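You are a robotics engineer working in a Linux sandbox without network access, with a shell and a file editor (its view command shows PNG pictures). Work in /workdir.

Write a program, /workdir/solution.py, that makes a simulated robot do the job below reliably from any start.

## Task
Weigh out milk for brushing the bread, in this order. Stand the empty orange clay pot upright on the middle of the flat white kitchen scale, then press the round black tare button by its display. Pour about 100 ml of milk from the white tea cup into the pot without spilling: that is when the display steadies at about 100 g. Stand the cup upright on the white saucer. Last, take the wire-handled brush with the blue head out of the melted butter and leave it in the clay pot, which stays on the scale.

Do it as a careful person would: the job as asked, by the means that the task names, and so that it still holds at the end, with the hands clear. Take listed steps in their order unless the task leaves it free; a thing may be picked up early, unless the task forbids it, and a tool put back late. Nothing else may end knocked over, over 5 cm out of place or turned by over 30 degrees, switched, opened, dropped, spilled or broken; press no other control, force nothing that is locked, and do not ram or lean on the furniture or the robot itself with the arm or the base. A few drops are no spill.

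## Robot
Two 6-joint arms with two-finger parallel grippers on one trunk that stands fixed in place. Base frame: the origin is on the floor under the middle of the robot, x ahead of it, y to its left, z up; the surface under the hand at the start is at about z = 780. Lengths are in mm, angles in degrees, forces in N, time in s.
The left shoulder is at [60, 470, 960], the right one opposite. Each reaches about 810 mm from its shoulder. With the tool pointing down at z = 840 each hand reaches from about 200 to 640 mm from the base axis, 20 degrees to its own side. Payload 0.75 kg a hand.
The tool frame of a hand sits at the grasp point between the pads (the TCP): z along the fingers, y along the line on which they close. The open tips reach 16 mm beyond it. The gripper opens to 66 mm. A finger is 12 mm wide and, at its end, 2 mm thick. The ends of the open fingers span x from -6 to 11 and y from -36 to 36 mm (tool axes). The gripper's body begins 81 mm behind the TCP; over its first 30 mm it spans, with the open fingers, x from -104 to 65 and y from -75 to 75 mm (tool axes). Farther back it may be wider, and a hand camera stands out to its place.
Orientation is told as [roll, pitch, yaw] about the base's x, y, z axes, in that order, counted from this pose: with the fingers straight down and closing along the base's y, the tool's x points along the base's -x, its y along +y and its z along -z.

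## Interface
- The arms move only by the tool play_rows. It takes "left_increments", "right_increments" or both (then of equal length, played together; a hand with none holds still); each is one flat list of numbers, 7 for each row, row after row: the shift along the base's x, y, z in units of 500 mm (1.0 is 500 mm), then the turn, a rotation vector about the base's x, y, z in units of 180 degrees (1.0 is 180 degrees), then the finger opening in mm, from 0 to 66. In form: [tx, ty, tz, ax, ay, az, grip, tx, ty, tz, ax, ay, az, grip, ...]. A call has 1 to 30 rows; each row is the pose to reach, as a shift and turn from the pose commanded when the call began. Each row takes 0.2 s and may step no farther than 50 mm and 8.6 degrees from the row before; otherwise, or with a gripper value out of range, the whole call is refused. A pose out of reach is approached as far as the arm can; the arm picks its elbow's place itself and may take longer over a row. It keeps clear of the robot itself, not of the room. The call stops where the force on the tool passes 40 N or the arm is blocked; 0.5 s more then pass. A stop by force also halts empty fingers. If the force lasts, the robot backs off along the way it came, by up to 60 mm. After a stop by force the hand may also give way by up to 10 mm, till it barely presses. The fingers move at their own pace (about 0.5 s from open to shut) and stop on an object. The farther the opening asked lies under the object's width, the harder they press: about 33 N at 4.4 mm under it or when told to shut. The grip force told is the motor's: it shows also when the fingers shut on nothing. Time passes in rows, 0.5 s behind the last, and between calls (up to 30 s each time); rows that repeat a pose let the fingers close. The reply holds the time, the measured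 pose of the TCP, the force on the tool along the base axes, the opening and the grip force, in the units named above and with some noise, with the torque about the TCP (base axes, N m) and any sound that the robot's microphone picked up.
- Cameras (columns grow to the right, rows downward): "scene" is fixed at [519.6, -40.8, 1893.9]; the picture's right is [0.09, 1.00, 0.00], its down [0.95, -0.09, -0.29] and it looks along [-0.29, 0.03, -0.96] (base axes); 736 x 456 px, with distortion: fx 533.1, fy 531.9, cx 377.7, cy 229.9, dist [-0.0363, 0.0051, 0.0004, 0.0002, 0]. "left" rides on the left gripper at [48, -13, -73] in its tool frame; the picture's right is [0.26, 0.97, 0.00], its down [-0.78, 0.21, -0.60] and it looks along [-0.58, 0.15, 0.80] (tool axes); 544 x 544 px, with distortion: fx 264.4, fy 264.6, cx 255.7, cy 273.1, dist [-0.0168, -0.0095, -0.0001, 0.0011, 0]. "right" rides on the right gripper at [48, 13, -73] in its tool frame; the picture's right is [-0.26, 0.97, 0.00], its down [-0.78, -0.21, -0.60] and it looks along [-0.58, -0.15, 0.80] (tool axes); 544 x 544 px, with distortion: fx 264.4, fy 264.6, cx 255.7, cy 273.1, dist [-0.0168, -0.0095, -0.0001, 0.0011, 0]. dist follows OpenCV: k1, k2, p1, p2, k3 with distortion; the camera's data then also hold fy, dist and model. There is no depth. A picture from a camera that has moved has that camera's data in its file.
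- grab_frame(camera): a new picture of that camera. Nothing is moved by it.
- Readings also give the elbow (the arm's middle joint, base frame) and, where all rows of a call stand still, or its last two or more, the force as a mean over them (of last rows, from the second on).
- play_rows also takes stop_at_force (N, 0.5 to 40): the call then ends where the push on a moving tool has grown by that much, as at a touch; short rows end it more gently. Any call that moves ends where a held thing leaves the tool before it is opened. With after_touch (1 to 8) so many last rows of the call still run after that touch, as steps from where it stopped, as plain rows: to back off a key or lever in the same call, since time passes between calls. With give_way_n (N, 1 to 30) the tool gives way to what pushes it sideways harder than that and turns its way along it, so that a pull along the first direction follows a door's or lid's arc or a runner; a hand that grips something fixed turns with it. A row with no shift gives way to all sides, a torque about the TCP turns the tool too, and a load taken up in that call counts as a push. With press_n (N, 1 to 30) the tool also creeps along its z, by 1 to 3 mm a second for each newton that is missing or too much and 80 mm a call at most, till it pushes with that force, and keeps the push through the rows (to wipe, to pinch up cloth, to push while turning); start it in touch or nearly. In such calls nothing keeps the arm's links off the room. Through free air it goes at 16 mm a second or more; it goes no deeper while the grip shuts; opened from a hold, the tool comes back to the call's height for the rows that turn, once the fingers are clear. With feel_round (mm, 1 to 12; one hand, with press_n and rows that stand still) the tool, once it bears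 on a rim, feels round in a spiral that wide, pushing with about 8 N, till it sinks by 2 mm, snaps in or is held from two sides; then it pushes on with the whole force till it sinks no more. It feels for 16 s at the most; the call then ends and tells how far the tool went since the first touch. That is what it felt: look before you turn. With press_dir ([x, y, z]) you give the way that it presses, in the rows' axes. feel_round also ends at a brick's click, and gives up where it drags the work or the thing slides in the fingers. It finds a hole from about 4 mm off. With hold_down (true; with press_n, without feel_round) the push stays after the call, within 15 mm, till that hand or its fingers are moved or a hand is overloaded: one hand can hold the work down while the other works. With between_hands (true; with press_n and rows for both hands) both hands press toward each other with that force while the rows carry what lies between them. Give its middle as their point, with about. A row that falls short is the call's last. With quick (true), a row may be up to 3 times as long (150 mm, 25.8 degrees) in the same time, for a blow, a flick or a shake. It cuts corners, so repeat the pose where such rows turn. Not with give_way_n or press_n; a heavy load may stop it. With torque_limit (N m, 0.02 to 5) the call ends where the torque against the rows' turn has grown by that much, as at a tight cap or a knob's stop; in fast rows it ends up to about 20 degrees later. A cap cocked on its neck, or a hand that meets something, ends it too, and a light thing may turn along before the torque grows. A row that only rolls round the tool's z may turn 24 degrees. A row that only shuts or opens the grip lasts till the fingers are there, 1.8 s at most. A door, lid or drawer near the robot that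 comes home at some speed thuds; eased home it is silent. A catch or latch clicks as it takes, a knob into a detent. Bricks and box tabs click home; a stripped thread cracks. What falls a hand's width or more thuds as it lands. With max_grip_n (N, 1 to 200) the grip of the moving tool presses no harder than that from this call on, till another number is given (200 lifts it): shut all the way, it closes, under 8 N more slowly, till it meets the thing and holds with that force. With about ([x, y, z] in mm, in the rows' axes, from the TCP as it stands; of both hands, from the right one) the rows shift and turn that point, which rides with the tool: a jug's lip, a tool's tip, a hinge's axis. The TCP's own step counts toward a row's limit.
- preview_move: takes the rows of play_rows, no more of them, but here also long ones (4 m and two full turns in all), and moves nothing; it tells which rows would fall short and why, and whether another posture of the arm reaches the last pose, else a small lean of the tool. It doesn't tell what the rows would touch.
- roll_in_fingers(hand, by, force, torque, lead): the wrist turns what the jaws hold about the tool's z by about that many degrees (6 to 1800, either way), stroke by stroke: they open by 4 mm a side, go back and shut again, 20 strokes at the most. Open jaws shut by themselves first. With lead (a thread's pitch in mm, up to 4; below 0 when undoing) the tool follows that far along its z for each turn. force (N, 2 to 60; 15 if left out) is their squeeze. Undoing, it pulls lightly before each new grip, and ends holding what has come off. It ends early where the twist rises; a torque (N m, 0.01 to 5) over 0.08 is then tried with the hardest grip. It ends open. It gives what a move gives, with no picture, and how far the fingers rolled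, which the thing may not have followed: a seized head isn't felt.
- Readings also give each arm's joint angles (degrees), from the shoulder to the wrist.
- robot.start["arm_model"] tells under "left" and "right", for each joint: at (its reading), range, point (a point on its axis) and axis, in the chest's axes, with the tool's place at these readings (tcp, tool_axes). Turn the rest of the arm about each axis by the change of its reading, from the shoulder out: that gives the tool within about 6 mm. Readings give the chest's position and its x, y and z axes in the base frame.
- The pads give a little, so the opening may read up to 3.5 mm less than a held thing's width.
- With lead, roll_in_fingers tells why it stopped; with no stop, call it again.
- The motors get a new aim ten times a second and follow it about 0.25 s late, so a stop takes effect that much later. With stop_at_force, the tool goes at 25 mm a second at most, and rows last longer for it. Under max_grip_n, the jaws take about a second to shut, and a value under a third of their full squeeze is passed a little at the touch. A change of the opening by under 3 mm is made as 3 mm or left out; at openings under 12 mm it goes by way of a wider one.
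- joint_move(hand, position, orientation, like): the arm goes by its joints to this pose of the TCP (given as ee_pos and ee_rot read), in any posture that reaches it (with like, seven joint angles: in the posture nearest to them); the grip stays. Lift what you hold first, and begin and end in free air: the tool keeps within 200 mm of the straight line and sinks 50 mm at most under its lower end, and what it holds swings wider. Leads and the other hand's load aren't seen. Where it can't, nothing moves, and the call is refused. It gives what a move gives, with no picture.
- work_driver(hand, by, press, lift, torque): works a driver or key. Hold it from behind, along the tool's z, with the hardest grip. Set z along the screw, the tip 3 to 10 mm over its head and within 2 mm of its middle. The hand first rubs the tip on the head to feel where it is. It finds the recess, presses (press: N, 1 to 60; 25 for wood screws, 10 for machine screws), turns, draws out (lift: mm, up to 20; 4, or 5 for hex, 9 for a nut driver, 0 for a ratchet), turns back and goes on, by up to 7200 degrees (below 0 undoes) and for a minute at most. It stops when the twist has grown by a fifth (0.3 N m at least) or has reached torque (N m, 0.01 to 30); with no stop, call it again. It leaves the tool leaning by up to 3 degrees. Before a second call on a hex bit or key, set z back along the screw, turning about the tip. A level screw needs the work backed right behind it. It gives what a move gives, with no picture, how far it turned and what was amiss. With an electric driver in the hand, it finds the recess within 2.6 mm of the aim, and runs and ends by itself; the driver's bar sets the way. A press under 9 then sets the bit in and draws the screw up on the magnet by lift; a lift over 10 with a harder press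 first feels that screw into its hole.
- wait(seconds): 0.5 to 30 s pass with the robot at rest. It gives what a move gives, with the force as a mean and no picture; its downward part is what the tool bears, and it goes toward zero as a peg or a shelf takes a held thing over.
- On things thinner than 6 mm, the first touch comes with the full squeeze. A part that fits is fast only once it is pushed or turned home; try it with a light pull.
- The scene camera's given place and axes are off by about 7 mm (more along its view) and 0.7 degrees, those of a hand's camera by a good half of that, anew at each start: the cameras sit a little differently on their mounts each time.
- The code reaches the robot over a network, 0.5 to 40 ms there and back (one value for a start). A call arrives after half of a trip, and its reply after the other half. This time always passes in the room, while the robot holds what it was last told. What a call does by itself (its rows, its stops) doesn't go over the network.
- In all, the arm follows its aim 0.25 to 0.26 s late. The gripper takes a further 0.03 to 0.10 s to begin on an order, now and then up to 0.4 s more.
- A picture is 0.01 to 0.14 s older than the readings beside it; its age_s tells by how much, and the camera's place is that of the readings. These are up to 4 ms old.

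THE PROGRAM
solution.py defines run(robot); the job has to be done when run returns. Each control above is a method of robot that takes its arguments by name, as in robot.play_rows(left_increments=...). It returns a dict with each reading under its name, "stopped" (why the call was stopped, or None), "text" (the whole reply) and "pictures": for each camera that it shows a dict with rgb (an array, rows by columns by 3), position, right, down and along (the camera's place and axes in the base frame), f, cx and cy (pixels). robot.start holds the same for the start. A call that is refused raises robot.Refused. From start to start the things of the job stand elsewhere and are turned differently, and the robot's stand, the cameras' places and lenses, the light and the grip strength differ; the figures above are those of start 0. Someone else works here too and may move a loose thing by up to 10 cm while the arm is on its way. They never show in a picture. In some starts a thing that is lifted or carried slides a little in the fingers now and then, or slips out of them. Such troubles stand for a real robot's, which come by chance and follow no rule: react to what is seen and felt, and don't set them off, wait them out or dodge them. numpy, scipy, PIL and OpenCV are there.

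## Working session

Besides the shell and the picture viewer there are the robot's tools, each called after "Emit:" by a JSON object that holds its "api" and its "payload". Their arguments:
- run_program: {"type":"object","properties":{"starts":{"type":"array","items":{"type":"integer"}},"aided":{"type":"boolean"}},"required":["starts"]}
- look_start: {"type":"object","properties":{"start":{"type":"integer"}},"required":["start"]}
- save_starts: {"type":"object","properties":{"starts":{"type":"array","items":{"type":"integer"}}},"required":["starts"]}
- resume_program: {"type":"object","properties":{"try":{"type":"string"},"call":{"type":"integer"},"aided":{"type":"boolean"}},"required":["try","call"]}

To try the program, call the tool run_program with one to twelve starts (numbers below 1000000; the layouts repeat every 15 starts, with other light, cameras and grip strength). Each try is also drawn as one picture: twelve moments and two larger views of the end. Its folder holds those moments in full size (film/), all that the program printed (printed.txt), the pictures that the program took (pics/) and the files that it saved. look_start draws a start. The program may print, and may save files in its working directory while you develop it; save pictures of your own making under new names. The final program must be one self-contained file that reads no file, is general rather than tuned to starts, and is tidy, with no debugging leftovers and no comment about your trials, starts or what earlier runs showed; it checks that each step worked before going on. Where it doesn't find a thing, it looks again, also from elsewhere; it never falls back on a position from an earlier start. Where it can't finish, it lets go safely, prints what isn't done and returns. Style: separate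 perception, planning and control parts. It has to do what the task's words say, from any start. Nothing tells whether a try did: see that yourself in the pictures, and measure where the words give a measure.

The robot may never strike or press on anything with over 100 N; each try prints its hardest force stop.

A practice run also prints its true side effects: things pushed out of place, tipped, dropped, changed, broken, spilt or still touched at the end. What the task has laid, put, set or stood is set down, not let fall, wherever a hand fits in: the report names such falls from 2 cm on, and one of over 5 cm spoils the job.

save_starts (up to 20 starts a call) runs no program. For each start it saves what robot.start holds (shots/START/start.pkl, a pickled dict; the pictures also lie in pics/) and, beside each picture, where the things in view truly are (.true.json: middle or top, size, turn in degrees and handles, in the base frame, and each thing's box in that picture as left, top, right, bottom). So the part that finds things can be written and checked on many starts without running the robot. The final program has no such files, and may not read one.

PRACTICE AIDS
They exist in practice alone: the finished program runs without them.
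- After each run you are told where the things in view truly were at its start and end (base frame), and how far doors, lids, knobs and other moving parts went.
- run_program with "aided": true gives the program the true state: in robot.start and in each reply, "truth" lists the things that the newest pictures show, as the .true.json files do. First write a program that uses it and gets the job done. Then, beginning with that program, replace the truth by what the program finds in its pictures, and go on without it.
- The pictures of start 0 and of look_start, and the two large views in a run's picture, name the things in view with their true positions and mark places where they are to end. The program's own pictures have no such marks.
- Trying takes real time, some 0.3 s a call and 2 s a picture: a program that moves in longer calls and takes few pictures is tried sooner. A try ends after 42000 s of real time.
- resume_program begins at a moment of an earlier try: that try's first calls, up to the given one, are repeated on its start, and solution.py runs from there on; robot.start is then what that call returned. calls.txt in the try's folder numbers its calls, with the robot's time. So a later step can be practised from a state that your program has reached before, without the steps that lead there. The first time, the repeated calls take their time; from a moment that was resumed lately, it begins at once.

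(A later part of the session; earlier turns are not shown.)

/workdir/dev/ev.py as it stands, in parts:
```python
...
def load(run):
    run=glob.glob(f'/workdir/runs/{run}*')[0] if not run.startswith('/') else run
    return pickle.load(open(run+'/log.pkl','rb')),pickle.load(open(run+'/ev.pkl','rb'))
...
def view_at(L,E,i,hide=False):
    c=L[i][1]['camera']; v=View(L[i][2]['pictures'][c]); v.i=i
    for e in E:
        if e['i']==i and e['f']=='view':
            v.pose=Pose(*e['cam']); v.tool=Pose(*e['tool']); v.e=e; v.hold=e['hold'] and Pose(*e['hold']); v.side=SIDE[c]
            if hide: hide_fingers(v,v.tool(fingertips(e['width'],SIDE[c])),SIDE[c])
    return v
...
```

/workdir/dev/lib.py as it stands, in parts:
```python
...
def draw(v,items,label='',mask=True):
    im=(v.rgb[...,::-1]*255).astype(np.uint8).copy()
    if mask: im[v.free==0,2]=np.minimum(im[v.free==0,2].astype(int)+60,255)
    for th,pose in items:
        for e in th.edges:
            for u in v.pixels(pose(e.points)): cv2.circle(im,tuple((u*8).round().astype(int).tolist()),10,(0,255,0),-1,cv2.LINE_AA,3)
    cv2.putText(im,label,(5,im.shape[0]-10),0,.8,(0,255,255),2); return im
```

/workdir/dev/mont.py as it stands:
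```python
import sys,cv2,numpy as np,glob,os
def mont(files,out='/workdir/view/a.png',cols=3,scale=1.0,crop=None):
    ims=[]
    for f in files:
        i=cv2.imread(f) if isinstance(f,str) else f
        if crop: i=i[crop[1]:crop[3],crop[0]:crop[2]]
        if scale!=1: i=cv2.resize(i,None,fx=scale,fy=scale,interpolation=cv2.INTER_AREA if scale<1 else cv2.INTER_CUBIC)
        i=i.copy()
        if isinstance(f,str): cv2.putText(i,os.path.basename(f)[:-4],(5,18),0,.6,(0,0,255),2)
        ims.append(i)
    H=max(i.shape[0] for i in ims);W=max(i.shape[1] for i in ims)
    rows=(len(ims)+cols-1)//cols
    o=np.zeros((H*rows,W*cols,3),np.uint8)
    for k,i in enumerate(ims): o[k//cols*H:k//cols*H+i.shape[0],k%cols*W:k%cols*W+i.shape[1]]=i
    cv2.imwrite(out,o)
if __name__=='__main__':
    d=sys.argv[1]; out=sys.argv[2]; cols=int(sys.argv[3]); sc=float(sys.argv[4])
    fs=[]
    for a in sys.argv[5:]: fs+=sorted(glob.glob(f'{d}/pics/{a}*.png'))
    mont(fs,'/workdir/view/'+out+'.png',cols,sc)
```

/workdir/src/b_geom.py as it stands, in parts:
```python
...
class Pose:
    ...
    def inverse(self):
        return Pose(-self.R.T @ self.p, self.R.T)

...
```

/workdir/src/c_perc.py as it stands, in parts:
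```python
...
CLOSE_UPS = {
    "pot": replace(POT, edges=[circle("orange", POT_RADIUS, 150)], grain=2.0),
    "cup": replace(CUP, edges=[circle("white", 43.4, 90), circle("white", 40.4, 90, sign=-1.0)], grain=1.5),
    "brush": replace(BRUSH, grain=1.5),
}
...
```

```bash
cd /workdir; cat src/f_job.py dev/tail.py dev/ev.py dev/sl.py dev/mk.sh; ls runs; ls runs/014* | head -30
```

```text
# =============================================================================
# The job
# =============================================================================

TRIES = 5
TRAVEL_HEIGHT = TABLE + 170.0
LOOK_DISTANCE = {"scale": 310.0, "pot": 270.0, "cup": 250.0, "saucer": 290.0, "brush": 250.0}


class Job:
    def __init__(self, robot):
        self.body = Body(robot)
        self.left, self.right = Hand(self.body, "left"), Hand(self.body, "right")
        self.reader = DisplayReader()
        self.places = {}        # where each thing was last seen

    # --- Looking ------------------------------------------------------------------

    def park(self, hand):
        hand.rise(TRAVEL_HEIGHT)
        hand.go(park_pose(hand.side))

    def scan(self, view, hand, thing):
        """Where the scene camera has the thing, on this hand's side of the table; or None."""
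        middle, half = work_area(hand.side)
        return search(view, thing, middle + thing.height * Z, half)

    def survey(self):
        """Finds the things roughly, and lets each hand measure itself against the scale."""
        self.park(self.right)
        self.park(self.left)
        for _ in range(TRIES):
            view = View(self.body.picture("scene"))
            scale = search(view, SCALE, np.array([390.0, 0.0, TABLE + SCALE.height]), (150.0, 200.0, 0.0))
            if scale:
                break
        else:
            raise Unable("the scale isn't seen")
        for hand, thing in ((self.left, POT), (self.left, BRUSH), (self.right, CUP), (self.right, SAUCER)):
            found = self.scan(view, hand, thing)
            if found:
                self.places[thing.name] = found.p
        self.calibrate(self.right, scale)
        self.park(self.right)
        self.calibrate(self.left, scale)

    def calibrate(self, hand, scale):
        """The level scale shows how the tool is truly turned; the fingertips show where the camera sits."""
        turns = attitudes(scale.yaw + np.arange(-6, 7, 4))
        for pose in look_poses(hand, scale.p, LOOK_DISTANCE["scale"]):
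            hand.go(pose)
            view = hand.view()
            seen = search(view, SCALE, scale.p, (66.0, 66.0, 30.0), turns, (5.0, 5.0, 8.0))
            if seen:
                break
        else:
            raise Unable(f"the {hand.name} hand doesn't see the scale")
        hand.bias = turn(scale.yaw * Z) @ seen.R.T
        tool, in_camera = hand.pose, view.pose.inverse() @ seen
        hand.arm.set_grip(GAPE)
        for pose in fingertip_poses(hand, tool @ hand.camera @ in_camera):
            hand.go(pose)
            place = camera_place(hand.view(whole=True), hand.tips, hand.side)
            if place is not None:
                hand.camera = Pose(hand.pose.inverse()(place), hand.camera.R)
                break
        seen = tool @ hand.camera @ in_camera
        hand.level = TABLE + SCALE.height - seen.p[2]
        hand.scale = seen.shifted(hand.level * Z)

    def leads(self, hand, thing):
        """Where to look for a thing: where it was, where the scene camera has it, then all over."""
        if thing.name in self.places:
            yield self.places[thing.name], 0
        self.park(hand)
        found = self.scan(View(self.body.picture("scene")), hand, thing)
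        if found:
            yield from ((found.p, k) for k in range(3))
        middle, half = work_area(hand.side)
        yield from ((place, 0) for place in grid(middle + thing.height * Z, (0.0, half[1], 0.0), 220.0))

    def look_at(self, hand, thing, place, side=0):
        """The thing's pose as seen from above the place, or None."""
        for _ in range(2):
            hand.rise(TRAVEL_HEIGHT)
            hand.go(look_poses(hand, place, LOOK_DISTANCE[thing.name])[side])
            view = hand.view()
            found = search(view, thing, np.r_[place[:2], TABLE + thing.height + 5.0], (140.0, 140.0, 20.0))
            if not found or level_distance(found.p, place) < 50.0:
                break
            place = found.p
        return with_handle(view, found) if found and thing is CUP else found

    def locate(self, hand, thing):
        for place, side in self.leads(hand, thing):
            found = self.look_at(hand, thing, place, side)
            if found:
                self.places[thing.name] = found.p
                return found
        raise Unable(f"the {thing.name} isn't found")

    # --- Handling -------------------------------------------------------------------

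    def pick(self, hand, thing, plan, pose=None):
        """Takes the thing, looking again on the way down, and lifts it a little."""
        for _ in range(TRIES):
            pose, hold = plan(hand, pose or self.locate(hand, thing))
            hand.arm.set_grip(GAPE)
            for height in (75.0, 40.0):
                hand.go((pose @ hold).shifted(height * Z))
                pose = track(hand.view(), thing, pose)
                if not pose:
                    break
            else:
                hand.settle(pose @ hold, speed=50.0)
                hand.arm.set_grip(SHUT)
                if 1.5 < hand.arm.width < 15.0:
                    hand.load, hand.hold = thing, pose.inverse() @ hand.pose
                    self.check_load(hand)
                    hand.carry(hand.load_pose.shifted(18.0 * Z), speed=40.0)
                    return self.check_load(hand)
                hand.release()
            pose = None
        raise Unable(f"the {thing.name} can't be taken")

    def check_load(self, hand):
        """Measures how the thing now sits between the fingers."""
        pose = track_held(hand.view(whole=True), hand.load, hand.pose, hand.load_pose)

    def transfer(self, hand, goal, height):
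        """Carries the held thing, with its origin at this height, to above the goal."""
        start, end = (Pose([*pose.p[:2], height], pose.R) for pose in (hand.load_pose, goal))
        hand.carry(start, speed=60.0)
        hand.carry(*level_way(hand, start, end))
        self.check_load(hand)

    def set_down(self, hand, goal):
        """Lowers the held thing till it stands, and lets go."""
        hand.settle(goal.shifted(22.0 * Z) @ hand.hold, speed=60.0)
        hand.carry(goal.shifted(14.0 * Z), speed=30.0)
        hand.touch(goal.shifted(-15.0 * Z) @ hand.hold, 6.0)
        self.places[hand.load.name] = hand.load_pose.p
        hand.release()

    # --- The steps ------------------------------------------------------------------

    def stand_pot_on_scale(self):
        hand = self.left
        for _ in range(TRIES):
            pot, goal = self.locate(hand, POT), hand.scale(PAN) + POT.height * Z
            if level_distance(pot.p, goal) < 12.0:
                self.pot = hand.scale.inverse() @ pot
                return self.park(hand)
            try:
                self.pick(hand, POT, pot_grasp, pot)
                goal = standing_pose(hand, goal)
                self.transfer(hand, goal, goal.p[2] + 24.0)
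                self.set_down(hand, goal)
            except Lost:
                hand.release()
        raise Unable("the pot doesn't get onto the scale")

    def tare(self):
        hand = self.right
        for _ in range(TRIES):
            options = [(0.05 * abs(yaw - 30), fingers_down(hand.scale(BUTTON) + 16.0 * Z, yaw)) for yaw in range(-30, 61, 10)]
            press = choose(hand, options, with_hover, "the tare button")
            hand.rise(TRAVEL_HEIGHT)
            hand.go(press.shifted([-25.0, 0.0, 100.0]))
            panel = track(hand.view(), PANEL, hand.scale, 24.0)
            if not panel:
                continue
            press = Pose(panel(BUTTON) + 16.0 * Z, press.R)
            hand.arm.set_grip(SHUT)
            hand.settle(press.shifted(18.0 * Z), speed=80.0)
            hand.view()
            hand.go(press.shifted(8.0 * Z), speed=30.0)
            hand.touch(press.shifted(-12.0 * Z), 10.0)
            hand.rise(TRAVEL_HEIGHT)
            hand.arm.set_grip(GAPE)
            for pose in look_poses(hand, hand.scale(DISPLAY), 230.0)[::-1]:
                hand.go(pose)
                view = hand.view()
                panel = track(view, PANEL, hand.scale, 24.0)
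                weight = panel and self.reader.read(view, panel)
                if weight is not None:
                    break
            if weight is not None and abs(weight) <= 1:
                self.locate(hand, POT)
                return
        raise Unable("the scale doesn't show 0 g")

    def read_weight(self):
        view = self.left.view()
        self.panel = fit(view, PANEL, self.panel, (3.0, 3.0, 3.0, 1.0, 1.0, 1.0)).pose
        return self.reader.read(view, self.panel)

    def pour_milk(self):
        hand = self.right
        pot = upright(np.r_[self.places["pot"][:2], TABLE + SCALE.height + POT.height])
        self.pick(hand, CUP, cup_grasp)
        path = plan_pour(hand, pot)
        beside, *over = path.way_in()
        self.transfer(hand, beside, beside.p[2])
        hand.carry(*over, speed=50.0, turn_speed=10.0)
        self.check_load(hand)
        hand.settle(over[-1] @ hand.hold, speed=50.0)
        way = watch_way(self.left.scale)
        self.left.go(*way)
        self.panel = track(self.left.view(), PANEL, self.left.scale, 40.0)
        self.read_weight()
        tilt, weight = SAFE_TILT, 0

        def play(tilts):
            hand.arm.follow([hand.as_read(path.tilted(t) @ hand.hold) for t in tilts])

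        while tilt < FULL_TILT - 6:
            step = (TARGET - weight - 8.0) / 5.0
            if step < 7.0:
                break
            play(np.linspace(tilt, tilt + 6.0, 5)[1:])
            tilt += 6.0
            weight = self.read_weight() or weight
        step = max(step, 0.0)
        play([*np.linspace(tilt, tilt + step, int(np.ceil(step / 1.5)) + 1)[1:], *np.arange(tilt + step - 4.0, SAFE_TILT, -4.0), SAFE_TILT])
        for _ in range(3):
            self.read_weight()
            self.body.call("wait", seconds=1.0)
        self.left.go(*way[-2::-1])
        self.park(self.left)
        hand.carry(over[0], beside, speed=60.0, turn_speed=15.0)
        self.check_load(hand)

    def stand_cup_on_saucer(self):
        hand = self.right
        goal = standing_pose(hand, np.r_[self.places["saucer"][:2], TABLE + 4.0 + CUP.height])
        aside = goal.shifted(100.0 * Z) @ Pose([0.0, -110.0, 0.0])
        self.transfer(hand, aside, aside.p[2] - 20.0)
        saucer = search(hand.view(), SAUCER, np.r_[goal.p[:2], TABLE + SAUCER.height], (140.0, 140.0, 10.0))
        if saucer:
            goal = standing_pose(hand, np.r_[saucer.p[:2], goal.p[2]])
        self.transfer(hand, goal, goal.p[2] + 40.0)
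        self.set_down(hand, goal)
        hand.view()
        for pose in look_poses(hand, goal.p, 250.0):
            hand.go(pose)
            hand.view()
        self.park(hand)

    def leave_brush_in_pot(self):
        hand = self.left
        pot = self.locate(hand, POT)
        self.pick(hand, BRUSH, brush_grasp)
        goal = resting_brush(hand, pot)
        self.transfer(hand, goal, goal.p[2] + 70.0)
        hand.settle(goal.shifted(15.0 * Z) @ hand.hold, speed=50.0)
        hand.carry(goal, speed=30.0)
        self.check_load(hand)
        self.places["brush"] = hand.load_pose.p
        hand.release()
        hand.view()
        self.locate(hand, BRUSH)
        self.park(hand)


def run(robot):
    job = Job(robot)
    job.survey()
    job.stand_pot_on_scale()
    job.tare()
    job.pour_milk()
    job.stand_cup_on_saucer()
    job.leave_brush_in_pot()


# ---- development wrapper ----
import pickle, traceback, time as _time
np.set_printoptions(suppress=True,linewidth=200,formatter={'float':lambda v:'%.1f'%v})
_OUT=[]; _EV=[]; _G={}
def note(*a): _OUT.append('#%d t%.0f '%(len(_G['r'].log)-1,_G['r'].t)+' '.join(str(x) for x in a))
class Rec:
    def __init__(s,r):
        s.r=r; s.start=dict(r.start); s.Refused=r.Refused; s.log=[('start',{},r.start)]; s.truth={}; s.t=0; s.upd(r.start); _G['r']=s
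    def upd(s,d):
        s.t=d.get('time_s',s.t)
        for t in d.get('truth',[]) or []:
            if t['name']=='saucer' and 'top' not in t: continue
            s.truth[t['name']]=t
    def __getattr__(s,n):
        def f(**k):
            d=getattr(s.r,n)(**k); s.log.append((n,k,d)); s.upd(d)
            for l in d['text'].split('\n'):
                if not l.startswith(('left_','right_','time_s','chest','taken','left joints','right joints','stops so far')): note('TEXT',l[:150])
            return {a:b for a,b in d.items() if a!='truth'}
        return f
def _true(name):
    T=_G['r'].truth
    try:
        if name=='pot': c=T['clay pot']; return np.r_[c['centre'][:2],c['centre'][2]+30],c.get('tilt')
        if name=='cup':
            c=T['tea cup']; return np.r_[c['centre'][:2],c['centre'][2]+41.5]-17.7*heading(c['yaw']),c.get('tilt')
        if name=='saucer': return np.r_[T['saucer']['top'][:2],792],0
        if name.startswith('scale'): return np.r_[T['kitchen scale']['centre'][:2],797.5],0
        if name=='brush':
            b=T['basting brush']; return (upright(b['centre'],b['yaw'])@Pose(R=turn(-b.get('tilt',0)*Y))@Pose([-40.5,0,0])).p,b.get('tilt')
    except KeyError: pass
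    return np.zeros(3),None
def _spy(name):
    f=globals()[name]
    def g(view,thing,*a,**k):
        t=_time.process_time(); r=f(view,thing,*a,**k); tp,tilt=_true(thing.name); extra=''
        if name=='track_held' and r: d=a[0].inverse(); extra='in hand %s'%((d@a[1]).gap_to(d@r))
        note(name,thing.name,'None' if r is None else 'err %s lean %.1f/%s'%(r.p-tp,r.lean,tilt),extra,'%.1fs'%(_time.process_time()-t))
        _EV.append(dict(i=len(_G['r'].log)-1,f=name,thing=thing.name,cam=(view.pose.p,view.pose.R),res=r and (r.p,r.R),args=[(x.p,x.R) if isinstance(x,Pose) else x for x in a]))
        return r
    globals()[name]=g
for _n in('search','track','track_held'): _spy(_n)
def _after(cls,name,say):
    f=getattr(cls,name)
    def g(self,*a,**k):
        r=f(self,*a,**k); note(name,say(self,r,*a)); return r
    setattr(cls,name,g)
_after(DisplayReader,'read',lambda s,r,*a:'%s  cup tilt %s'%(r,_true('cup')[1]))
_after(Job,'calibrate',lambda s,r,h,*a:'%s bias %s level %.1f cam %s scale err %s'%(h.name,turn_of(h.bias),h.level,h.camera.p,h.scale.p-_true('scale')[0]))
_after(Hand,'touch',lambda s,r,g,*a:'%s above goal %.1f F %s'%(r,s.pose.p[2]-g.p[2],s.body.reading[s.name+'_force']))
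_after(Arm,'set_grip',lambda s,r,o:'%s %s -> %s'%(s.name,o,s.width))
_view=Hand.view
def _v(self,*a,**k):
    v=_view(self,*a,**k); P=lambda x:x and (x.p,x.R)
    _EV.append(dict(i=len(_G['r'].log)-1,f='view',hand=self.name,cam=P(v.pose),tool=P(self.pose),width=self.arm.width,load=self.load and self.load.name,hold=P(self.hold),scale=P(self.scale)))
    if self.load: tp,tilt=_true(self.load.name); note('holding',self.load.name,'w',self.arm.width,'err',self.load_pose.p-tp,'lean %.1f/%s'%(self.load_pose.lean,tilt))
    return v
Hand.view=_v
_choose=choose
def choose(hand,options,poses_of,what):
    o=_choose(hand,options,poses_of,what); note('choose',what,'margin %.0f'%min(map(hand.margin,poses_of(o))),'cost %.1f'%[c for c,x in options if x is o][0]); return o
_run=run
def run(robot):
    r=Rec(robot)
    try: _run(r)
    except BaseException: _OUT.append(traceback.format_exc()); print(traceback.format_exc()[-700:])
    finally:
        pickle.dump(r.log,open('log.pkl','wb')); pickle.dump(_EV,open('ev.pkl','wb')); open('dev.txt','w').write('\n'.join(_OUT)+'\n')
from lib import *
def load(run):
    run=glob.glob(f'/workdir/runs/{run}*')[0] if not run.startswith('/') else run
    return pickle.load(open(run+'/log.pkl','rb')),pickle.load(open(run+'/ev.pkl','rb'))
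THINGS={t.name:t for t in(POT,CUP,SAUCER,SCALE,PANEL,BRUSH)}
def view_at(L,E,i,hide=False):
    c=L[i][1]['camera']; v=View(L[i][2]['pictures'][c]); v.i=i
    for e in E:
        if e['i']==i and e['f']=='view':
            v.pose=Pose(*e['cam']); v.tool=Pose(*e['tool']); v.e=e; v.hold=e['hold'] and Pose(*e['hold']); v.side=SIDE[c]
            if hide: hide_fingers(v,v.tool(fingertips(e['width'],SIDE[c])),SIDE[c])
    return v
def truth_at(L,i):
    T={}
    for n,a,d in L[:i+1]:
        for t in d.get('truth',[]) or []:
            if not(t['name']=='saucer' and 'top' not in t): T[t['name']]=t
    return T
def show(run,idx,**k):
    L,E=load(run); ims=[]
    for i in idx:
        v=view_at(L,E,i); it=[((CLOSE_UPS if e['f']=='track_held' else THINGS)[e['thing']],Pose(*e['res'])) for e in E if e['i']==i and e.get('res')]
        ims.append(draw(v,it,str(i)))
    mont(ims,**k)
if __name__=='__main__':
    show(sys.argv[1],[int(x) for x in sys.argv[2].split(',')],cols=int(sys.argv[3]) if len(sys.argv)>3 else 4,scale=float(sys.argv[4]) if len(sys.argv)>4 else .7)
from ev import *
NAME={'pot':'clay pot','cup':'tea cup','brush':'basting brush'}
def slides(run,verbose=False):
    L=pickle.load(open(run+'/log.pkl','rb')); out=[]
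    for h in('left','right'):
        ref=None
        for i,(n,a,d) in enumerate(L):
            if h+'_ee_pos' not in d: continue
            w=d[h+'_grip_width']; t=toolpose(d,h)
            if not(1<w<15 and d[h+'_finger_force']>5): ref=None; continue
            T=[x for x in d.get('truth',[]) if x['name'] in NAME.values() and np.linalg.norm(x['centre']-t.p)<130]
            if not T: continue
            x=min(T,key=lambda x:np.linalg.norm(x['centre']-t.p)); p=t.inverse()(x['centre'])
            if verbose: print(h,i,d['time_s'],x['name'],p,w,x.get('tilt'),t.p)
if __name__=='__main__':
    for r in sys.argv[1:]:
        for run in sorted(glob.glob(f'/workdir/runs/{r}*')): print(run); slides(run,True)
#!/bin/bash
cd /workdir; cat src/[a-f]_*.py $1 > solution.py; python -c "import ast;ast.parse(open('solution.py').read())"
002_start0
003_start0
004_start0
005_start0
006_start0
007_start0
008_start0
009_start0
010_start1
010_start2
010_start3
010_start4
010_start5
011_start10
011_start11
011_start12
011_start13
011_start14
011_start4
011_start6
011_start7
011_start8
011_start9
012_start0
013_start0
014_start0
calls.txt
dev.txt
ev.pkl
film
film.png
log.pkl
pics
printed.txt
solution.py
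```

```bash
cd /workdir; cat dev/lib.py; cd dev; python sl.py 014; cat ../runs/014_start0/dev.txt | cut -c1-170
```

```text
import pickle,glob,time,sys,os
for f in('a_head','b_geom','c_perc'): exec(open(f'/workdir/src/{f}.py').read())
from mont import mont
np.set_printoptions(suppress=True,precision=1,linewidth=200,formatter={'float':lambda v:'%5.1f'%v})
SIDE={'left':1,'right':-1}
def toolpose(d,h): return Pose(d[h+'_ee_pos'],Rotation.from_euler('xyz',d[h+'_ee_rot'],degrees=True).as_matrix()@FINGERS_DOWN)
def shots(run):
    L=pickle.load(open(run+'/log.pkl','rb')); T={}; out=[]
    for i,(n,a,d) in enumerate(L):
        if 'left_ee_pos' in d: last=d
        for t in d.get('truth',[]) or []:
            if not(t['name']=='saucer' and 'top' not in t): T[t['name']]=t
        if n=='grab_frame':
            c=a['camera']; out.append(dict(i=i,cam=c,tag=d.get('tag'),pic=d['pictures'][c],T=dict(T),last=last))
    return out
def SURVEY(): return sorted([r for r in glob.glob('/workdir/runs/01[01]_*') if r[-10:]!='010_start4'],key=lambda r:int(r.split('start')[-1]))
def truepos(T,n):
    if n=='pot': c=T['clay pot']['centre']; return np.r_[c[:2],c[2]+30]
    if n=='cup': return np.r_[T['tea cup']['centre'][:2],864.5]-17.7*heading(T['tea cup']['yaw'])
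    if n=='saucer': return np.r_[T['saucer']['top'][:2],792]
    if n=='brush': return truebrush(T).p
    if n=='scale': return np.r_[T['kitchen scale']['centre'][:2],797.5]
def handview(s,B=np.eye(3),shift=np.zeros(3),hide=True):
    v=View(s['pic']); h=s['cam']; t=toolpose(s['last'],h); g=SIDE[h]; w=s['last'][h+'_grip_width']
    v.tool=Pose(t.p,B@t.R); v.pose=v.tool@(t.inverse()@v.pose).shifted(shift); v.tips=v.tool(fingertips(w,g))
    if hide: hide_fingers(v,v.tips,g)
    return v
def truebrush(T):
    b=T['basting brush']; return upright(b['centre'],b['yaw'])@Pose(R=turn(-b['tilt']*Y))@Pose([-40.5,0,0])
def draw(v,items,label='',mask=True):
    im=(v.rgb[...,::-1]*255).astype(np.uint8).copy()
    if mask: im[v.free==0,2]=np.minimum(im[v.free==0,2].astype(int)+60,255)
    for th,pose in items:
        for e in th.edges:
            for u in v.pixels(pose(e.points)): cv2.circle(im,tuple((u*8).round().astype(int).tolist()),10,(0,255,0),-1,cv2.LINE_AA,3)
    cv2.putText(im,label,(5,im.shape[0]-10),0,.8,(0,255,255),2); return im
/workdir/runs/014_start0
left 27 54.2 clay pot [  2.7 -54.0  12.5] 3.8 3 [245.7 345.2 825.0]
left 29 56.3 clay pot [  2.2 -53.3  12.2] 3.8 3 [242.4 347.1 840.0]
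left 31 58.5 clay pot [  1.2 -53.3  12.0] 3.8 3 [243.6 346.6 866.8]
left 32 63.6 clay pot [  1.7 -53.8  18.2] 4.0 1 [333.9  65.2 862.9]
left 34 65.3 clay pot [  1.2 -53.9  17.3] 4.0 1 [330.9  63.3 861.9]
left 35 66.8 clay pot [  0.7 -52.9  17.9] 4.0 1 [332.1  64.3 861.4]
left 36 68.4 clay pot [  1.5 -52.9  18.0] 4.0 1 [331.7  64.6 861.6]
left 37 69.9 clay pot [  1.2 -53.9  17.5] 4.0 1 [331.4  64.1 865.0]
left 38 71.6 clay pot [  1.4 -52.9  18.1] 4.0 2 [332.3  62.8 861.6]
left 39 74.1 clay pot [  1.3 -53.1  18.1] 4.0 3 [332.2  62.2 853.0]
left 150 260.1 basting brush [ 37.3   0.3  18.9] 6.8 36 [536.8 276.7 850.8]
left 152 262.2 basting brush [ 36.8   0.5  18.8] 6.8 36 [535.8 277.2 861.5]
left 154 265.0 basting brush [ 36.9  -0.5  19.0] 6.8 36 [539.1 276.0 927.7]
left 155 267.9 basting brush [ 35.8  -0.5  19.9] 6.8 37 [438.2 218.2 931.9]
left 157 270.8 basting brush [ 36.2   0.3  18.9] 6.8 36 [439.2 219.0 880.6]
left 158 272.3 basting brush [ 35.9   0.1  19.3] 6.8 36 [438.0 218.9 868.6]
left 159 273.8 basting brush [ 35.9   0.1  19.5] 6.8 36 [440.0 218.9 872.0]
left 160 275.7 basting brush [ 36.6   0.6  18.7] 6.8 36 [440.5 219.3 857.3]
right 68 126.8 tea cup [-14.7  39.8  26.4] 4.4 0 [279.2 -201.2 844.8]
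right 70 128.8 tea cup [-13.8  39.1  28.7] 4.4 4 [276.2 -205.3 853.5]
right 72 132.0 tea cup [ -7.9  36.9  56.0] 4.4 5 [278.9 -203.5 943.5]
right 73 137.3 tea cup [ -4.5  38.8  54.2] 4.4 4 [319.3 -183.6 948.3]
right 74 142.7 tea cup [ -6.7  41.6  52.4] 4.0 2 [378.7 -87.7 940.4]
right 76 148.5 tea cup [  2.3  40.1  48.8] 4.0 20 [414.6  61.1 944.7]
right 78 150.2 tea cup [  2.9  39.8  49.1] 4.0 20 [414.9  63.0 945.3]
right 79 151.8 tea cup [  2.8  39.5  49.5] 4.0 20 [414.5  62.4 945.0]
right 80 153.3 tea cup [  2.0  39.5  49.6] 4.0 20 [411.9  60.5 943.9]
right 81 154.8 tea cup [  2.5  39.5  49.2] 4.0 20 [411.0  60.4 944.3]
right 82 160.3 tea cup [  3.8  39.0  50.6] 4.0 19 [409.6  61.5 946.1]
right 85 161.8 tea cup [  7.8  33.9  53.5] 4.0 22 [409.6  62.3 931.1]
right 87 163.2 tea cup [  6.2  33.3  53.5] 4.0 27 [412.9  57.5 926.5]
right 89 164.6 tea cup [  4.6  29.4  54.9] 4.0 34 [409.6  56.2 926.9]
right 91 165.9 tea cup [  4.3  27.2  55.0] 4.0 40 [413.6  53.5 937.9]
right 93 167.3 tea cup [  3.4  25.5  55.3] 4.0 47 [408.5  51.4 945.2]
right 95 168.7 tea cup [  3.2  23.8  55.8] 4.0 52 [407.7  47.1 942.0]
right 97 170.1 tea cup [  2.7  21.9  56.1] 4.0 58 [409.3  44.3 948.8]
right 99 171.5 tea cup [ 11.4  19.2  56.7] 3.8 56 [406.0  38.7 955.1]
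right 101 178.1 tea cup [ 16.4  34.1  54.8] 3.2 9 [414.7  58.7 945.2]
right 103 179.7 tea cup [ 16.3  33.3  54.9] 3.2 9 [414.8  58.9 945.3]
right 105 181.2 tea cup [ 16.5  33.2  54.7] 3.2 9 [414.8  59.2 945.4]
right 107 182.8 tea cup [ 15.8  33.2  55.3] 3.2 9 [414.5  59.3 945.3]
right 108 186.7 tea cup [ 16.0  32.9  55.0] 3.2 9 [414.4  59.8 945.2]
right 109 189.6 tea cup [ 16.1  32.9  54.6] 3.2 9 [414.5  60.1 945.0]
right 110 193.9 tea cup [ 20.0  37.4  61.0] 2.8 29 [378.0 -89.1 938.0]
right 112 195.9 tea cup [ 20.0  36.9  60.7] 2.8 29 [377.9 -89.4 930.0]
right 113 201.6 tea cup [ 13.3  35.6  63.4] 2.8 26 [308.5 -430.8 941.4]
right 116 204.3 tea cup [ 13.7  35.6  62.8] 2.8 26 [307.6 -430.5 889.4]
right 117 207.0 tea cup [ 14.6  44.4  55.9] 3.0 30 [408.2 -451.8 881.1]
right 119 209.0 tea cup [ 13.1  51.5  45.8] 3.6 35 [417.9 -454.0 873.7]
right 120 210.5 tea cup [ 12.9  53.4  43.2] 3.8 34 [416.7 -451.9 869.4]
right 121 212.0 tea cup [ 11.7  54.0  42.6] 3.8 36 [412.2 -450.8 867.6]
right 122 213.5 tea cup [ 11.7  54.1  42.5] 3.8 36 [412.2 -450.9 867.5]
right 123 215.3 tea cup [  8.5  56.8  36.4] 4.0 41 [413.5 -451.9 861.3]
#3 t8 search scale err [-2.4 -7.6 -4.0] lean 0.2/0  2.3s
#3 t8 search pot err [-2.0 -8.4 -2.8] lean 0.2/0  0.1s
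#3 t8 search brush err [-0.2 -6.1 0.4] lean 37.3/36  0.5s
#3 t8 search cup err [-0.5 -7.2 4.3] lean 0.1/0  0.3s
#3 t8 search saucer err [-1.3 -9.0 -1.4] lean 0.5/0  0.1s
#5 t16 search scale err [9.1 -6.4 -3.9] lean 2.8/0  0.4s
#6 t18 set_grip right 44.0 -> 44.0
#8 t20 calibrate right bias [0.5 2.8 1.0] level 4.8 cam [39.9 14.7 -71.1] scale err [1.8 3.7 0.0]
#12 t31 search scale err [-11.1 -9.5 3.8] lean 2.6/0  0.3s
#13 t33 set_grip left 44.0 -> 44.0
#15 t35 calibrate left bias [2.2 -1.3 1.5] level 1.3 cam [43.5 -7.9 -67.1] scale err [2.3 -0.8 0.0]
#18 t40 search pot err [3.0 -3.5 -1.8] lean 0.4/0  0.1s
#18 t40 choose the pot margin 24 cost 0.0
#19 t42 set_grip left 44.0 -> 44.0
#21 t45 track pot err [3.5 0.1 -1.2] lean 1.2/0  0.1s
#23 t47 track pot err [3.1 0.6 -1.2] lean 1.9/0  0.1s
#27 t54 set_grip left 0.0 -> 3.8
#28 t54 holding pot w 3.8 err [4.1 1.6 -3.2] lean 1.9/3
#28 t54 track_held pot err [1.7 2.7 -4.6] lean 10.0/3 in hand [1.5 2.2 1.4 2.4 -7.7 -0.8] 0.2s
#30 t56 holding pot w 3.8 err [4.3 0.7 -3.5] lean 1.5/3
#30 t56 track_held pot err [1.8 1.7 -5.5] lean 10.1/3 in hand [1.6 2.2 2.0 1.7 -8.4 0.3] 0.2s
#30 t56 choose the pot's place margin 28 cost 0.0
#33 t64 holding pot w 4.0 err [4.2 0.8 2.5] lean 1.0/1
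#33 t64 track_held pot err [1.9 1.5 -2.4] lean 5.3/1 in hand [1.7 1.8 4.9 0.9 -4.5 -0.7] 0.2s
#39 t74 TEXT stopped in row 10 (left hand): the force on the tool changed by as much as was asked; the commanded pose now lies on the row's line, as far along as t
#39 t74 touch True above goal 23.7 F [-2.3, 4.6, -4.5]
#40 t76 set_grip left 44.0 -> 44.0
#44 t83 search pot err [3.3 -2.2 -1.4] lean 0.6/0  0.1s
#45 t88 choose the tare button margin 18 cost 0.0
#47 t92 track scale's display err [1.7 1.7 -4.2] lean 2.5/0  0.1s
#48 t94 set_grip right 0.0 -> 0.0
#53 t102 TEXT heard: click
#53 t102 TEXT stopped in row 8 (right hand): the force on the tool changed by as much as was asked; the commanded pose now lies on the row's line, as far along as t
#53 t102 touch True above goal 14.4 F [-3.1, -4.3, 0.3]
#55 t106 set_grip right 44.0 -> 43.8
#57 t108 track scale's display err [1.6 1.6 1.1] lean 0.9/0  0.1s
#57 t108 read 0  cup tilt 0
#59 t111 search pot err [1.9 5.9 -1.2] lean 0.5/0  0.1s
#61 t114 search cup err [3.9 -1.1 1.5] lean 0.5/0  0.3s
#61 t114 choose the cup margin 12 cost 0.5
#62 t115 set_grip right 44.0 -> 43.8
#64 t121 track cup err [1.1 -1.7 2.5] lean 0.3/0  0.1s
#66 t122 track cup err [1.0 -0.8 2.3] lean 0.5/0  0.1s
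#68 t127 set_grip right 0.0 -> 4.4
#69 t127 holding cup w 4.4 err [3.4 2.1 2.3] lean 0.5/0
#69 t127 track_held cup err [3.8 1.0 -18.0] lean 20.8/0 in hand [2.6 0.7 20.2 2.0 20.9 -1.2] 0.2s
#71 t129 holding cup w 4.4 err [5.1 2.5 4.2] lean 2.2/4
#71 t129 track_held cup err [3.7 0.0 2.5] lean 5.2/4 in hand [-2.2 -1.2 2.3 2.7 -1.4 -0.4] 0.2s
#71 t129 choose the pot margin 12 cost 0.0
#75 t143 holding cup w 4.0 err [-1.0 2.4 33.7] lean 2.1/2
#75 t143 track_held cup err [-0.4 4.9 10.0] lean 9.4/2 in hand [1.3 -0.8 23.8 2.1 -10.0 -0.2] 0.1s
#77 t148 holding cup w 4.0 err [-11.0 -24.5 15.5] lean 35.5/20
#77 t148 track_held cup err [-6.2 -7.1 0.6] lean 29.6/20 in hand [-2.0 -0.6 23.3 -0.3 6.0 0.1] 0.2s
#83 t160 track scale's display err [-2.8 7.1 -0.4] lean 2.0/0  0.1s
#84 t160 read None  cup tilt 19
#86 t162 read None  cup tilt 22
#88 t163 read None  cup tilt 27
#90 t165 read None  cup tilt 34
#92 t166 read None  cup tilt 40
#94 t167 read None  cup tilt 47
#96 t169 read None  cup tilt 52
#98 t170 read None  cup tilt 58
#100 t172 read None  cup tilt 56
#102 t178 read None  cup tilt 9
#104 t180 read None  cup tilt 9
#106 t181 read None  cup tilt 9
#111 t194 holding cup w 2.8 err [0.4 28.0 46.3] lean 0.9/29
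#111 t194 track_held cup err [1.1 32.5 25.1] lean 5.1/29 in hand [-1.1 0.2 21.7 0.3 4.4 0.0] 0.2s
#111 t194 choose the cup's place margin 32 cost 0.0
#114 t202 holding cup w 2.8 err [-3.7 18.6 47.5] lean 1.5/26
#114 t202 track_held cup err [-3.6 24.6 24.1] lean 3.3/26 in hand [-1.2 1.3 24.0 0.5 4.7 -0.0] 0.2s
#115 t202 holding cup w 2.8 err [-3.7 18.6 47.5] lean 1.5/26
#115 t202 search saucer err [-4.3 -2.2 -0.5] lean 1.7/0  0.1s
#115 t202 choose the cup's place margin 31 cost 0.0
#118 t207 holding cup w 3.0 err [6.1 21.1 40.7] lean 1.0/30
#118 t207 track_held cup err [8.2 27.6 16.4] lean 19.1/30 in hand [-2.6 -0.9 25.1 0.6 19.0 0.6] 0.2s
#124 t217 TEXT stopped in row 6 (right hand): the held thing left the tool; the commanded pose is now the measured one
#124 t217 touch True above goal 16.1 F [1.1, 0.5, -1.5]
#125 t219 set_grip right 44.0 -> 44.0
#136 t238 search pot err [-7.7 -7.0 14.1] lean 0.5/0  0.1s
#138 t240 search pot err [3.2 -1.3 -2.2] lean 0.3/0  0.1s
#140 t243 search brush err [7.5 -0.6 1.1] lean 35.7/36  2.2s
#140 t243 choose the brush margin 18 cost 0.0
#141 t246 set_grip left 44.0 -> 44.0
#143 t250 track brush err [8.0 2.7 -2.7] lean 37.8/36  0.1s
#145 t251 track brush err [7.0 2.8 -1.9] lean 36.7/36  0.1s
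#150 t260 set_grip left 0.0 -> 6.8
#151 t260 holding brush w 6.8 err [5.6 3.2 -3.9] lean 36.7/36
#151 t260 track_held brush err [5.3 4.1 -2.4] lean 39.4/36 in hand [-0.5 0.9 -1.5 -0.8 -2.7 -0.4] 0.1s
#153 t262 holding brush w 6.8 err [5.1 2.8 -3.8] lean 36.4/36
#153 t262 track_held brush err [5.2 2.5 1.9] lean 33.8/36 in hand [0.1 -0.0 -5.7 1.2 2.6 -0.1] 0.1s
#153 t262 choose the pot margin 33 cost 0.0
#156 t268 holding brush w 6.8 err [3.7 2.4 -2.3] lean 36.8/37
#156 t268 track_held brush err [3.8 2.2 3.4] lean 34.6/37 in hand [0.1 -0.0 -5.7 0.8 2.2 -0.3] 0.1s
#161 t276 holding brush w 6.8 err [5.2 2.3 -3.8] lean 36.2/36
#161 t276 track_held brush err [4.3 3.8 -4.9] lean 41.3/36 in hand [-0.5 1.6 1.1 -1.6 -5.1 -0.1] 0.1s
#162 t278 set_grip left 44.0 -> 43.8
#167 t285 search brush err [5.7 -0.8 -1.3] lean 37.2/36  2.0s
```

View /workdir/start0/pics/000_scene.png

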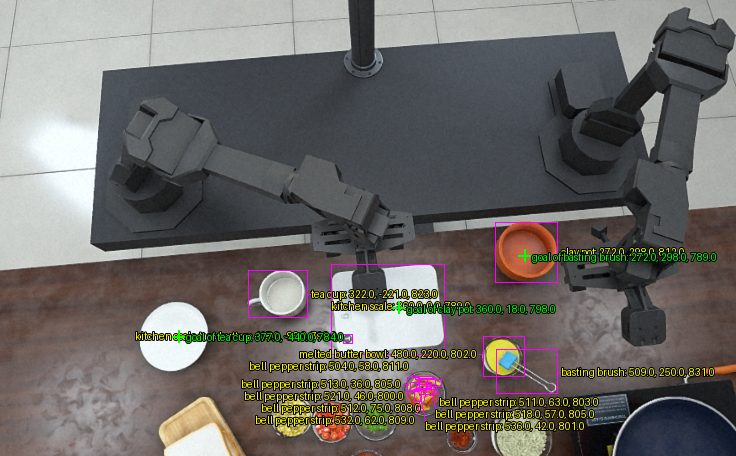

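```bash
cd /workdir/dev; cat mont.py; python ev.py 014 28,30,33,69,71,75,77,111,151,153,156,161 4 0.75
```

```text
import sys,cv2,numpy as np,glob,os
def mont(files,out='/workdir/view/a.png',cols=3,scale=1.0,crop=None):
    ims=[]
    for f in files:
        i=cv2.imread(f) if isinstance(f,str) else f
        if crop: i=i[crop[1]:crop[3],crop[0]:crop[2]]
        if scale!=1: i=cv2.resize(i,None,fx=scale,fy=scale,interpolation=cv2.INTER_AREA if scale<1 else cv2.INTER_CUBIC)
        i=i.copy()
        if isinstance(f,str): cv2.putText(i,os.path.basename(f)[:-4],(5,18),0,.6,(0,0,255),2)
        ims.append(i)
    H=max(i.shape[0] for i in ims);W=max(i.shape[1] for i in ims)
    rows=(len(ims)+cols-1)//cols
    o=np.zeros((H*rows,W*cols,3),np.uint8)
    for k,i in enumerate(ims): o[k//cols*H:k//cols*H+i.shape[0],k%cols*W:k%cols*W+i.shape[1]]=i
    cv2.imwrite(out,o)
if __name__=='__main__':
    d=sys.argv[1]; out=sys.argv[2]; cols=int(sys.argv[3]); sc=float(sys.argv[4])
    fs=[]
    for a in sys.argv[5:]: fs+=sorted(glob.glob(f'{d}/pics/{a}*.png'))
    mont(fs,'/workdir/view/'+out+'.png',cols,sc)
```

View /workdir/view/a.png

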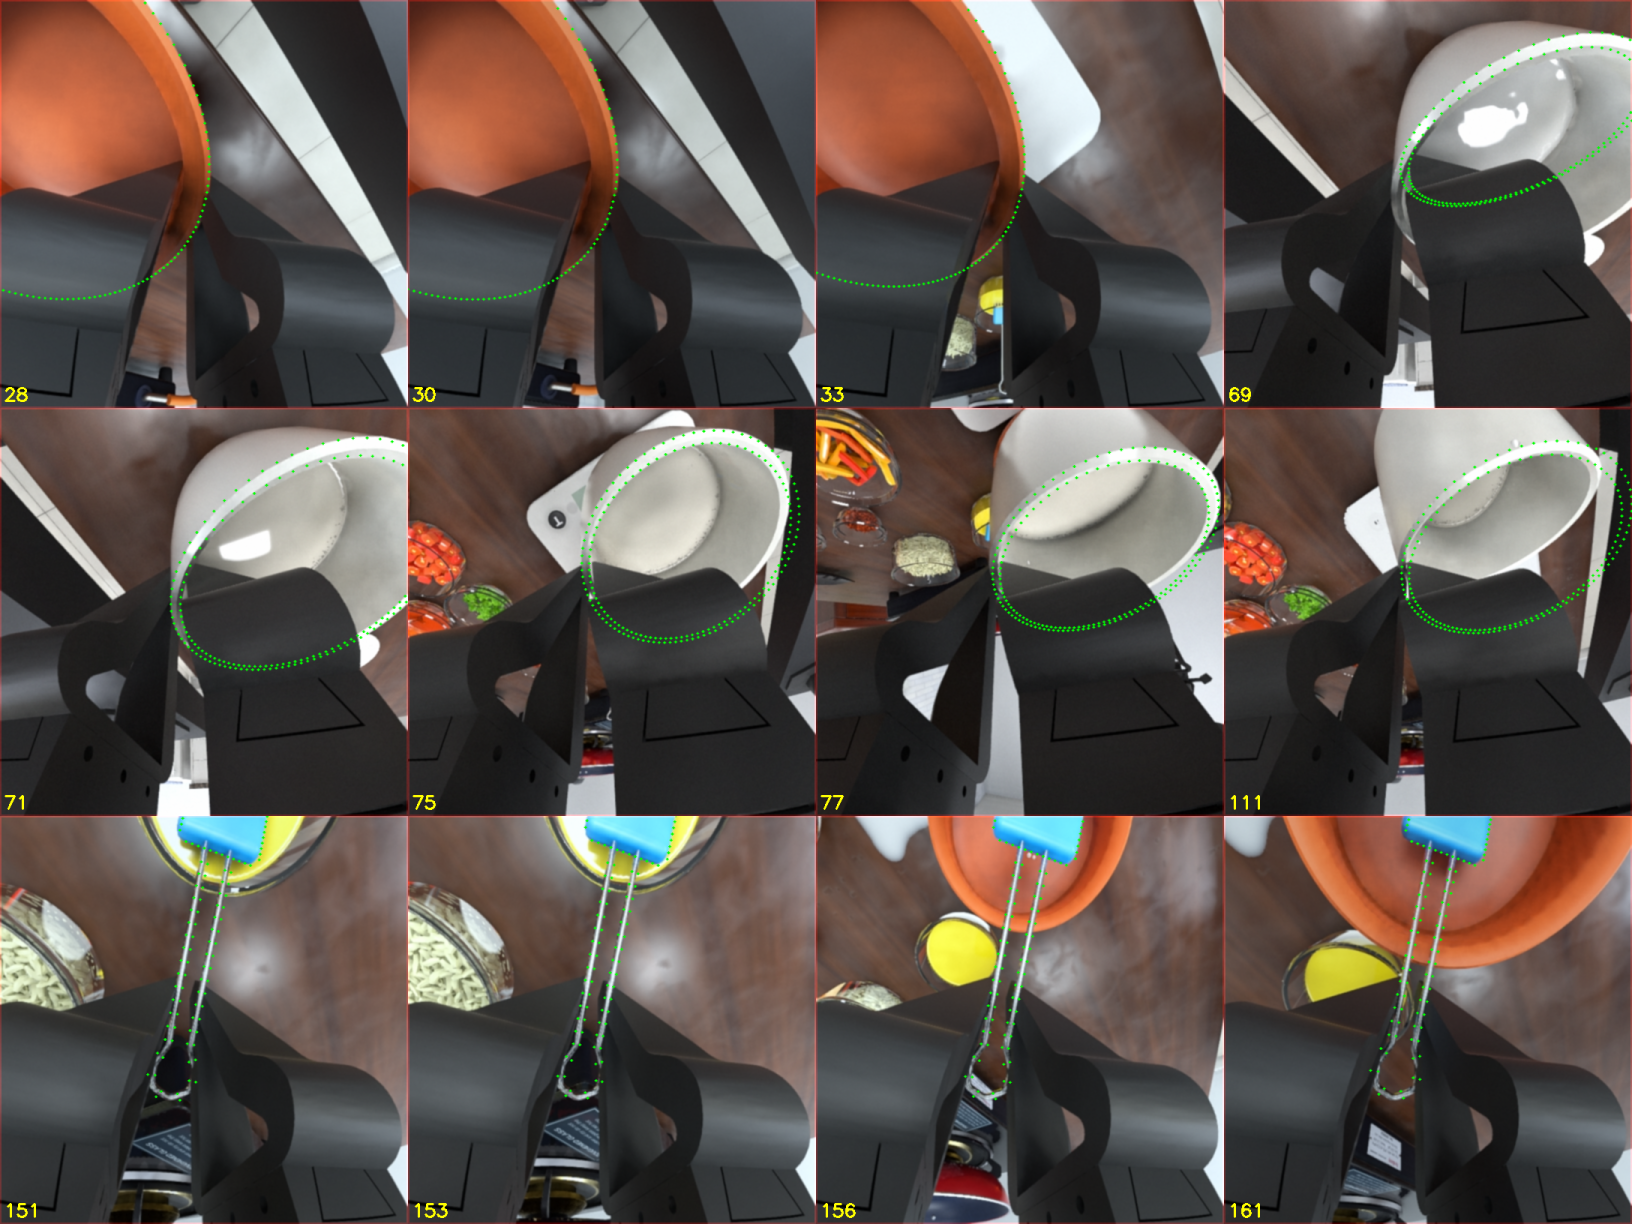

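```bash
cd /workdir/dev; cat > h1.py <<'E'
from ev import *
L,E=load('014'); ims=[]
for i in (28,69,75,151):
    v=view_at(L,E,i,hide=True); ims.append(draw(v,[(CLOSE_UPS[v.e['load']],v.tool@v.hold.inverse())],str(i)))
mont(ims,cols=2,scale=1.3)
E
python h1.py
```

```text
(no output)
```

View /workdir/view/a.png

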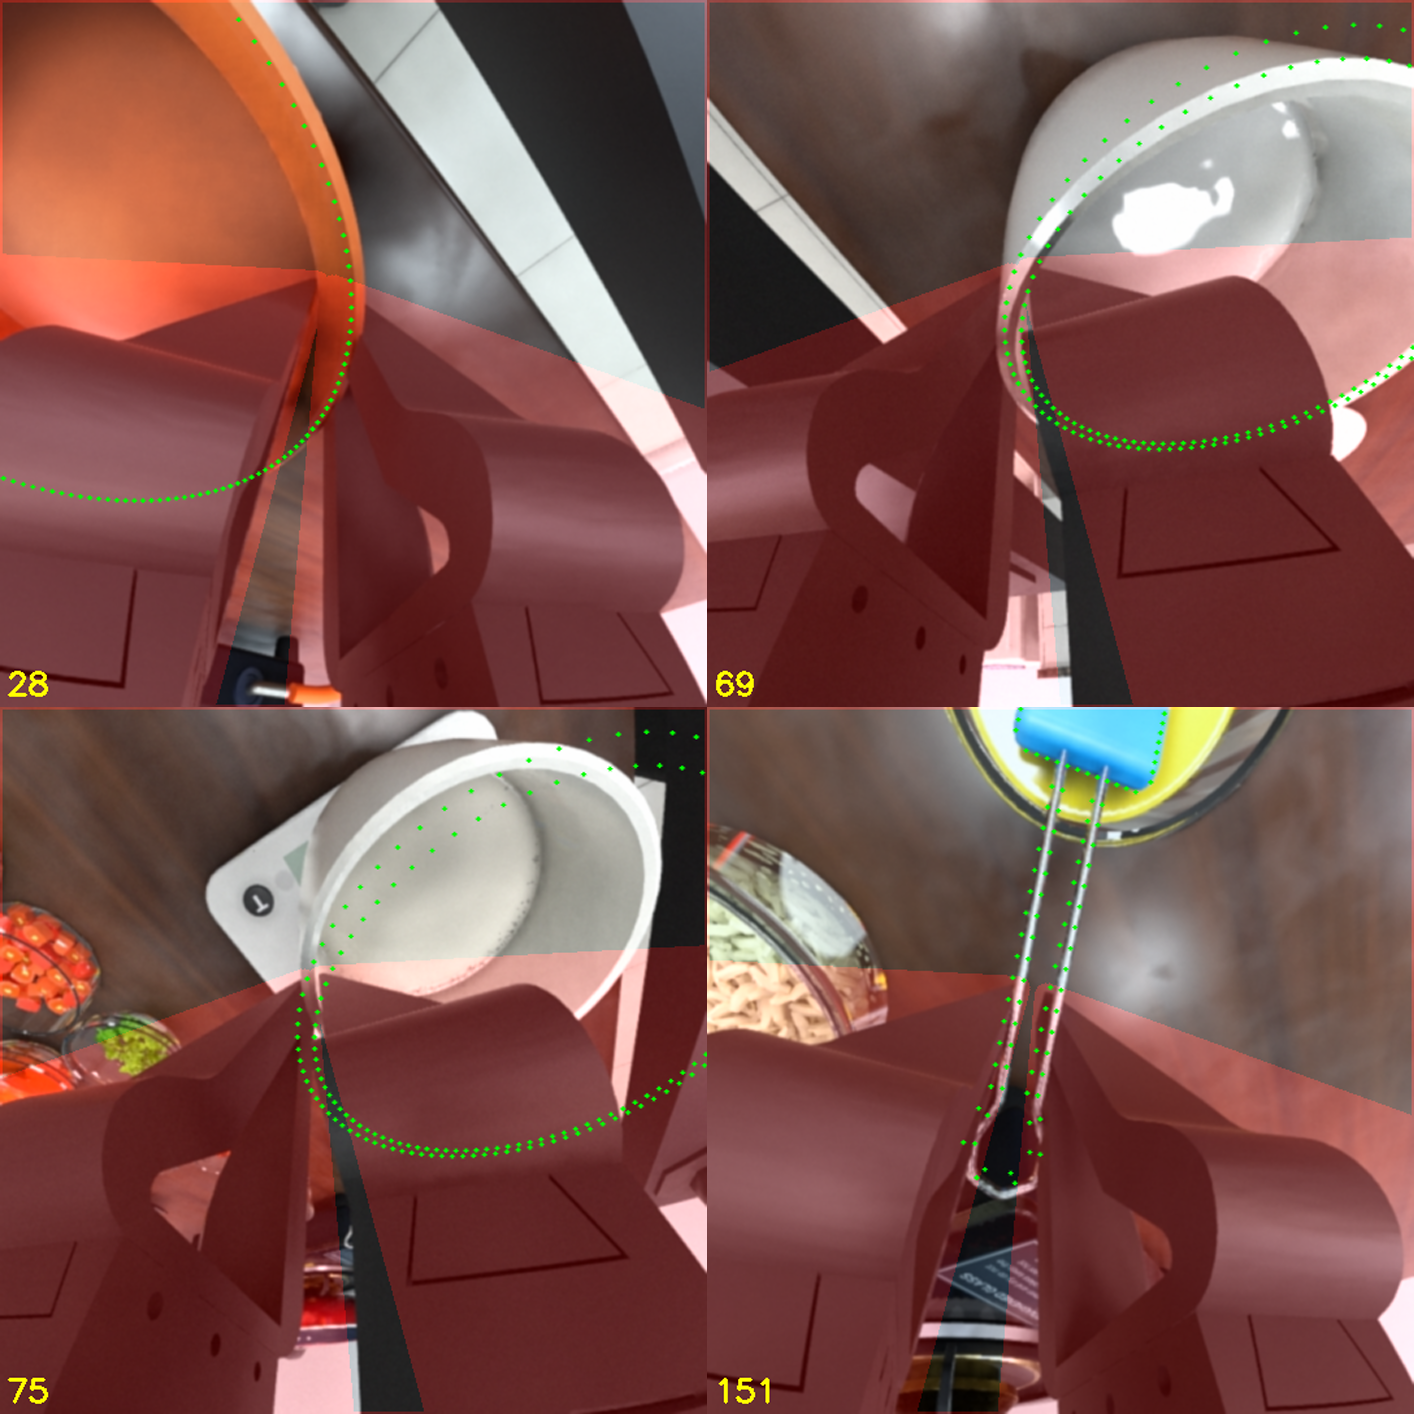

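```bash
cd /workdir/dev; cat > h2.py <<'E'
from ev import *
L,E=load('014'); ims=[]
print([(e['i'],e['hand'],e['width']) for e in E if e['f']=='view'][:22])
for i in (5,8,47,51,69,75):
    if L[i][0]!='grab_frame': print(i,L[i][0]); continue
    v=view_at(L,E,i); im=(np.clip(v.rgb[...,::-1],0,1)**0.55*255).astype(np.uint8).copy()
    for k in range(0,544,50):
        cv2.line(im,(k,0),(k,543),(0,255,255),1) if k%100==0 else None; cv2.line(im,(0,k),(543,k),(0,255,255),1) if k%100==0 else None
    cv2.putText(im,'%d w%.0f'%(i,v.e['width']),(5,30),0,.8,(0,0,255),2); ims.append(im)
mont(ims,cols=3,scale=1.0)
E
python h2.py
```

```text
[(5, 'right', 66.0), (8, 'right', 44.0), (12, 'left', 66.0), (15, 'left', 44.0), (18, 'left', 44.0), (21, 'left', 44.0), (23, 'left', 44.0), (28, 'left', 3.8), (30, 'left', 3.8), (33, 'left', 4.0), (44, 'left', 44.0), (47, 'right', 44.0), (51, 'right', 0.0), (57, 'right', 43.8), (59, 'right', 43.8), (61, 'right', 43.8), (64, 'right', 43.8), (66, 'right', 43.8), (69, 'right', 4.4), (71, 'right', 4.4), (75, 'right', 4.0), (77, 'right', 4.0)]
```

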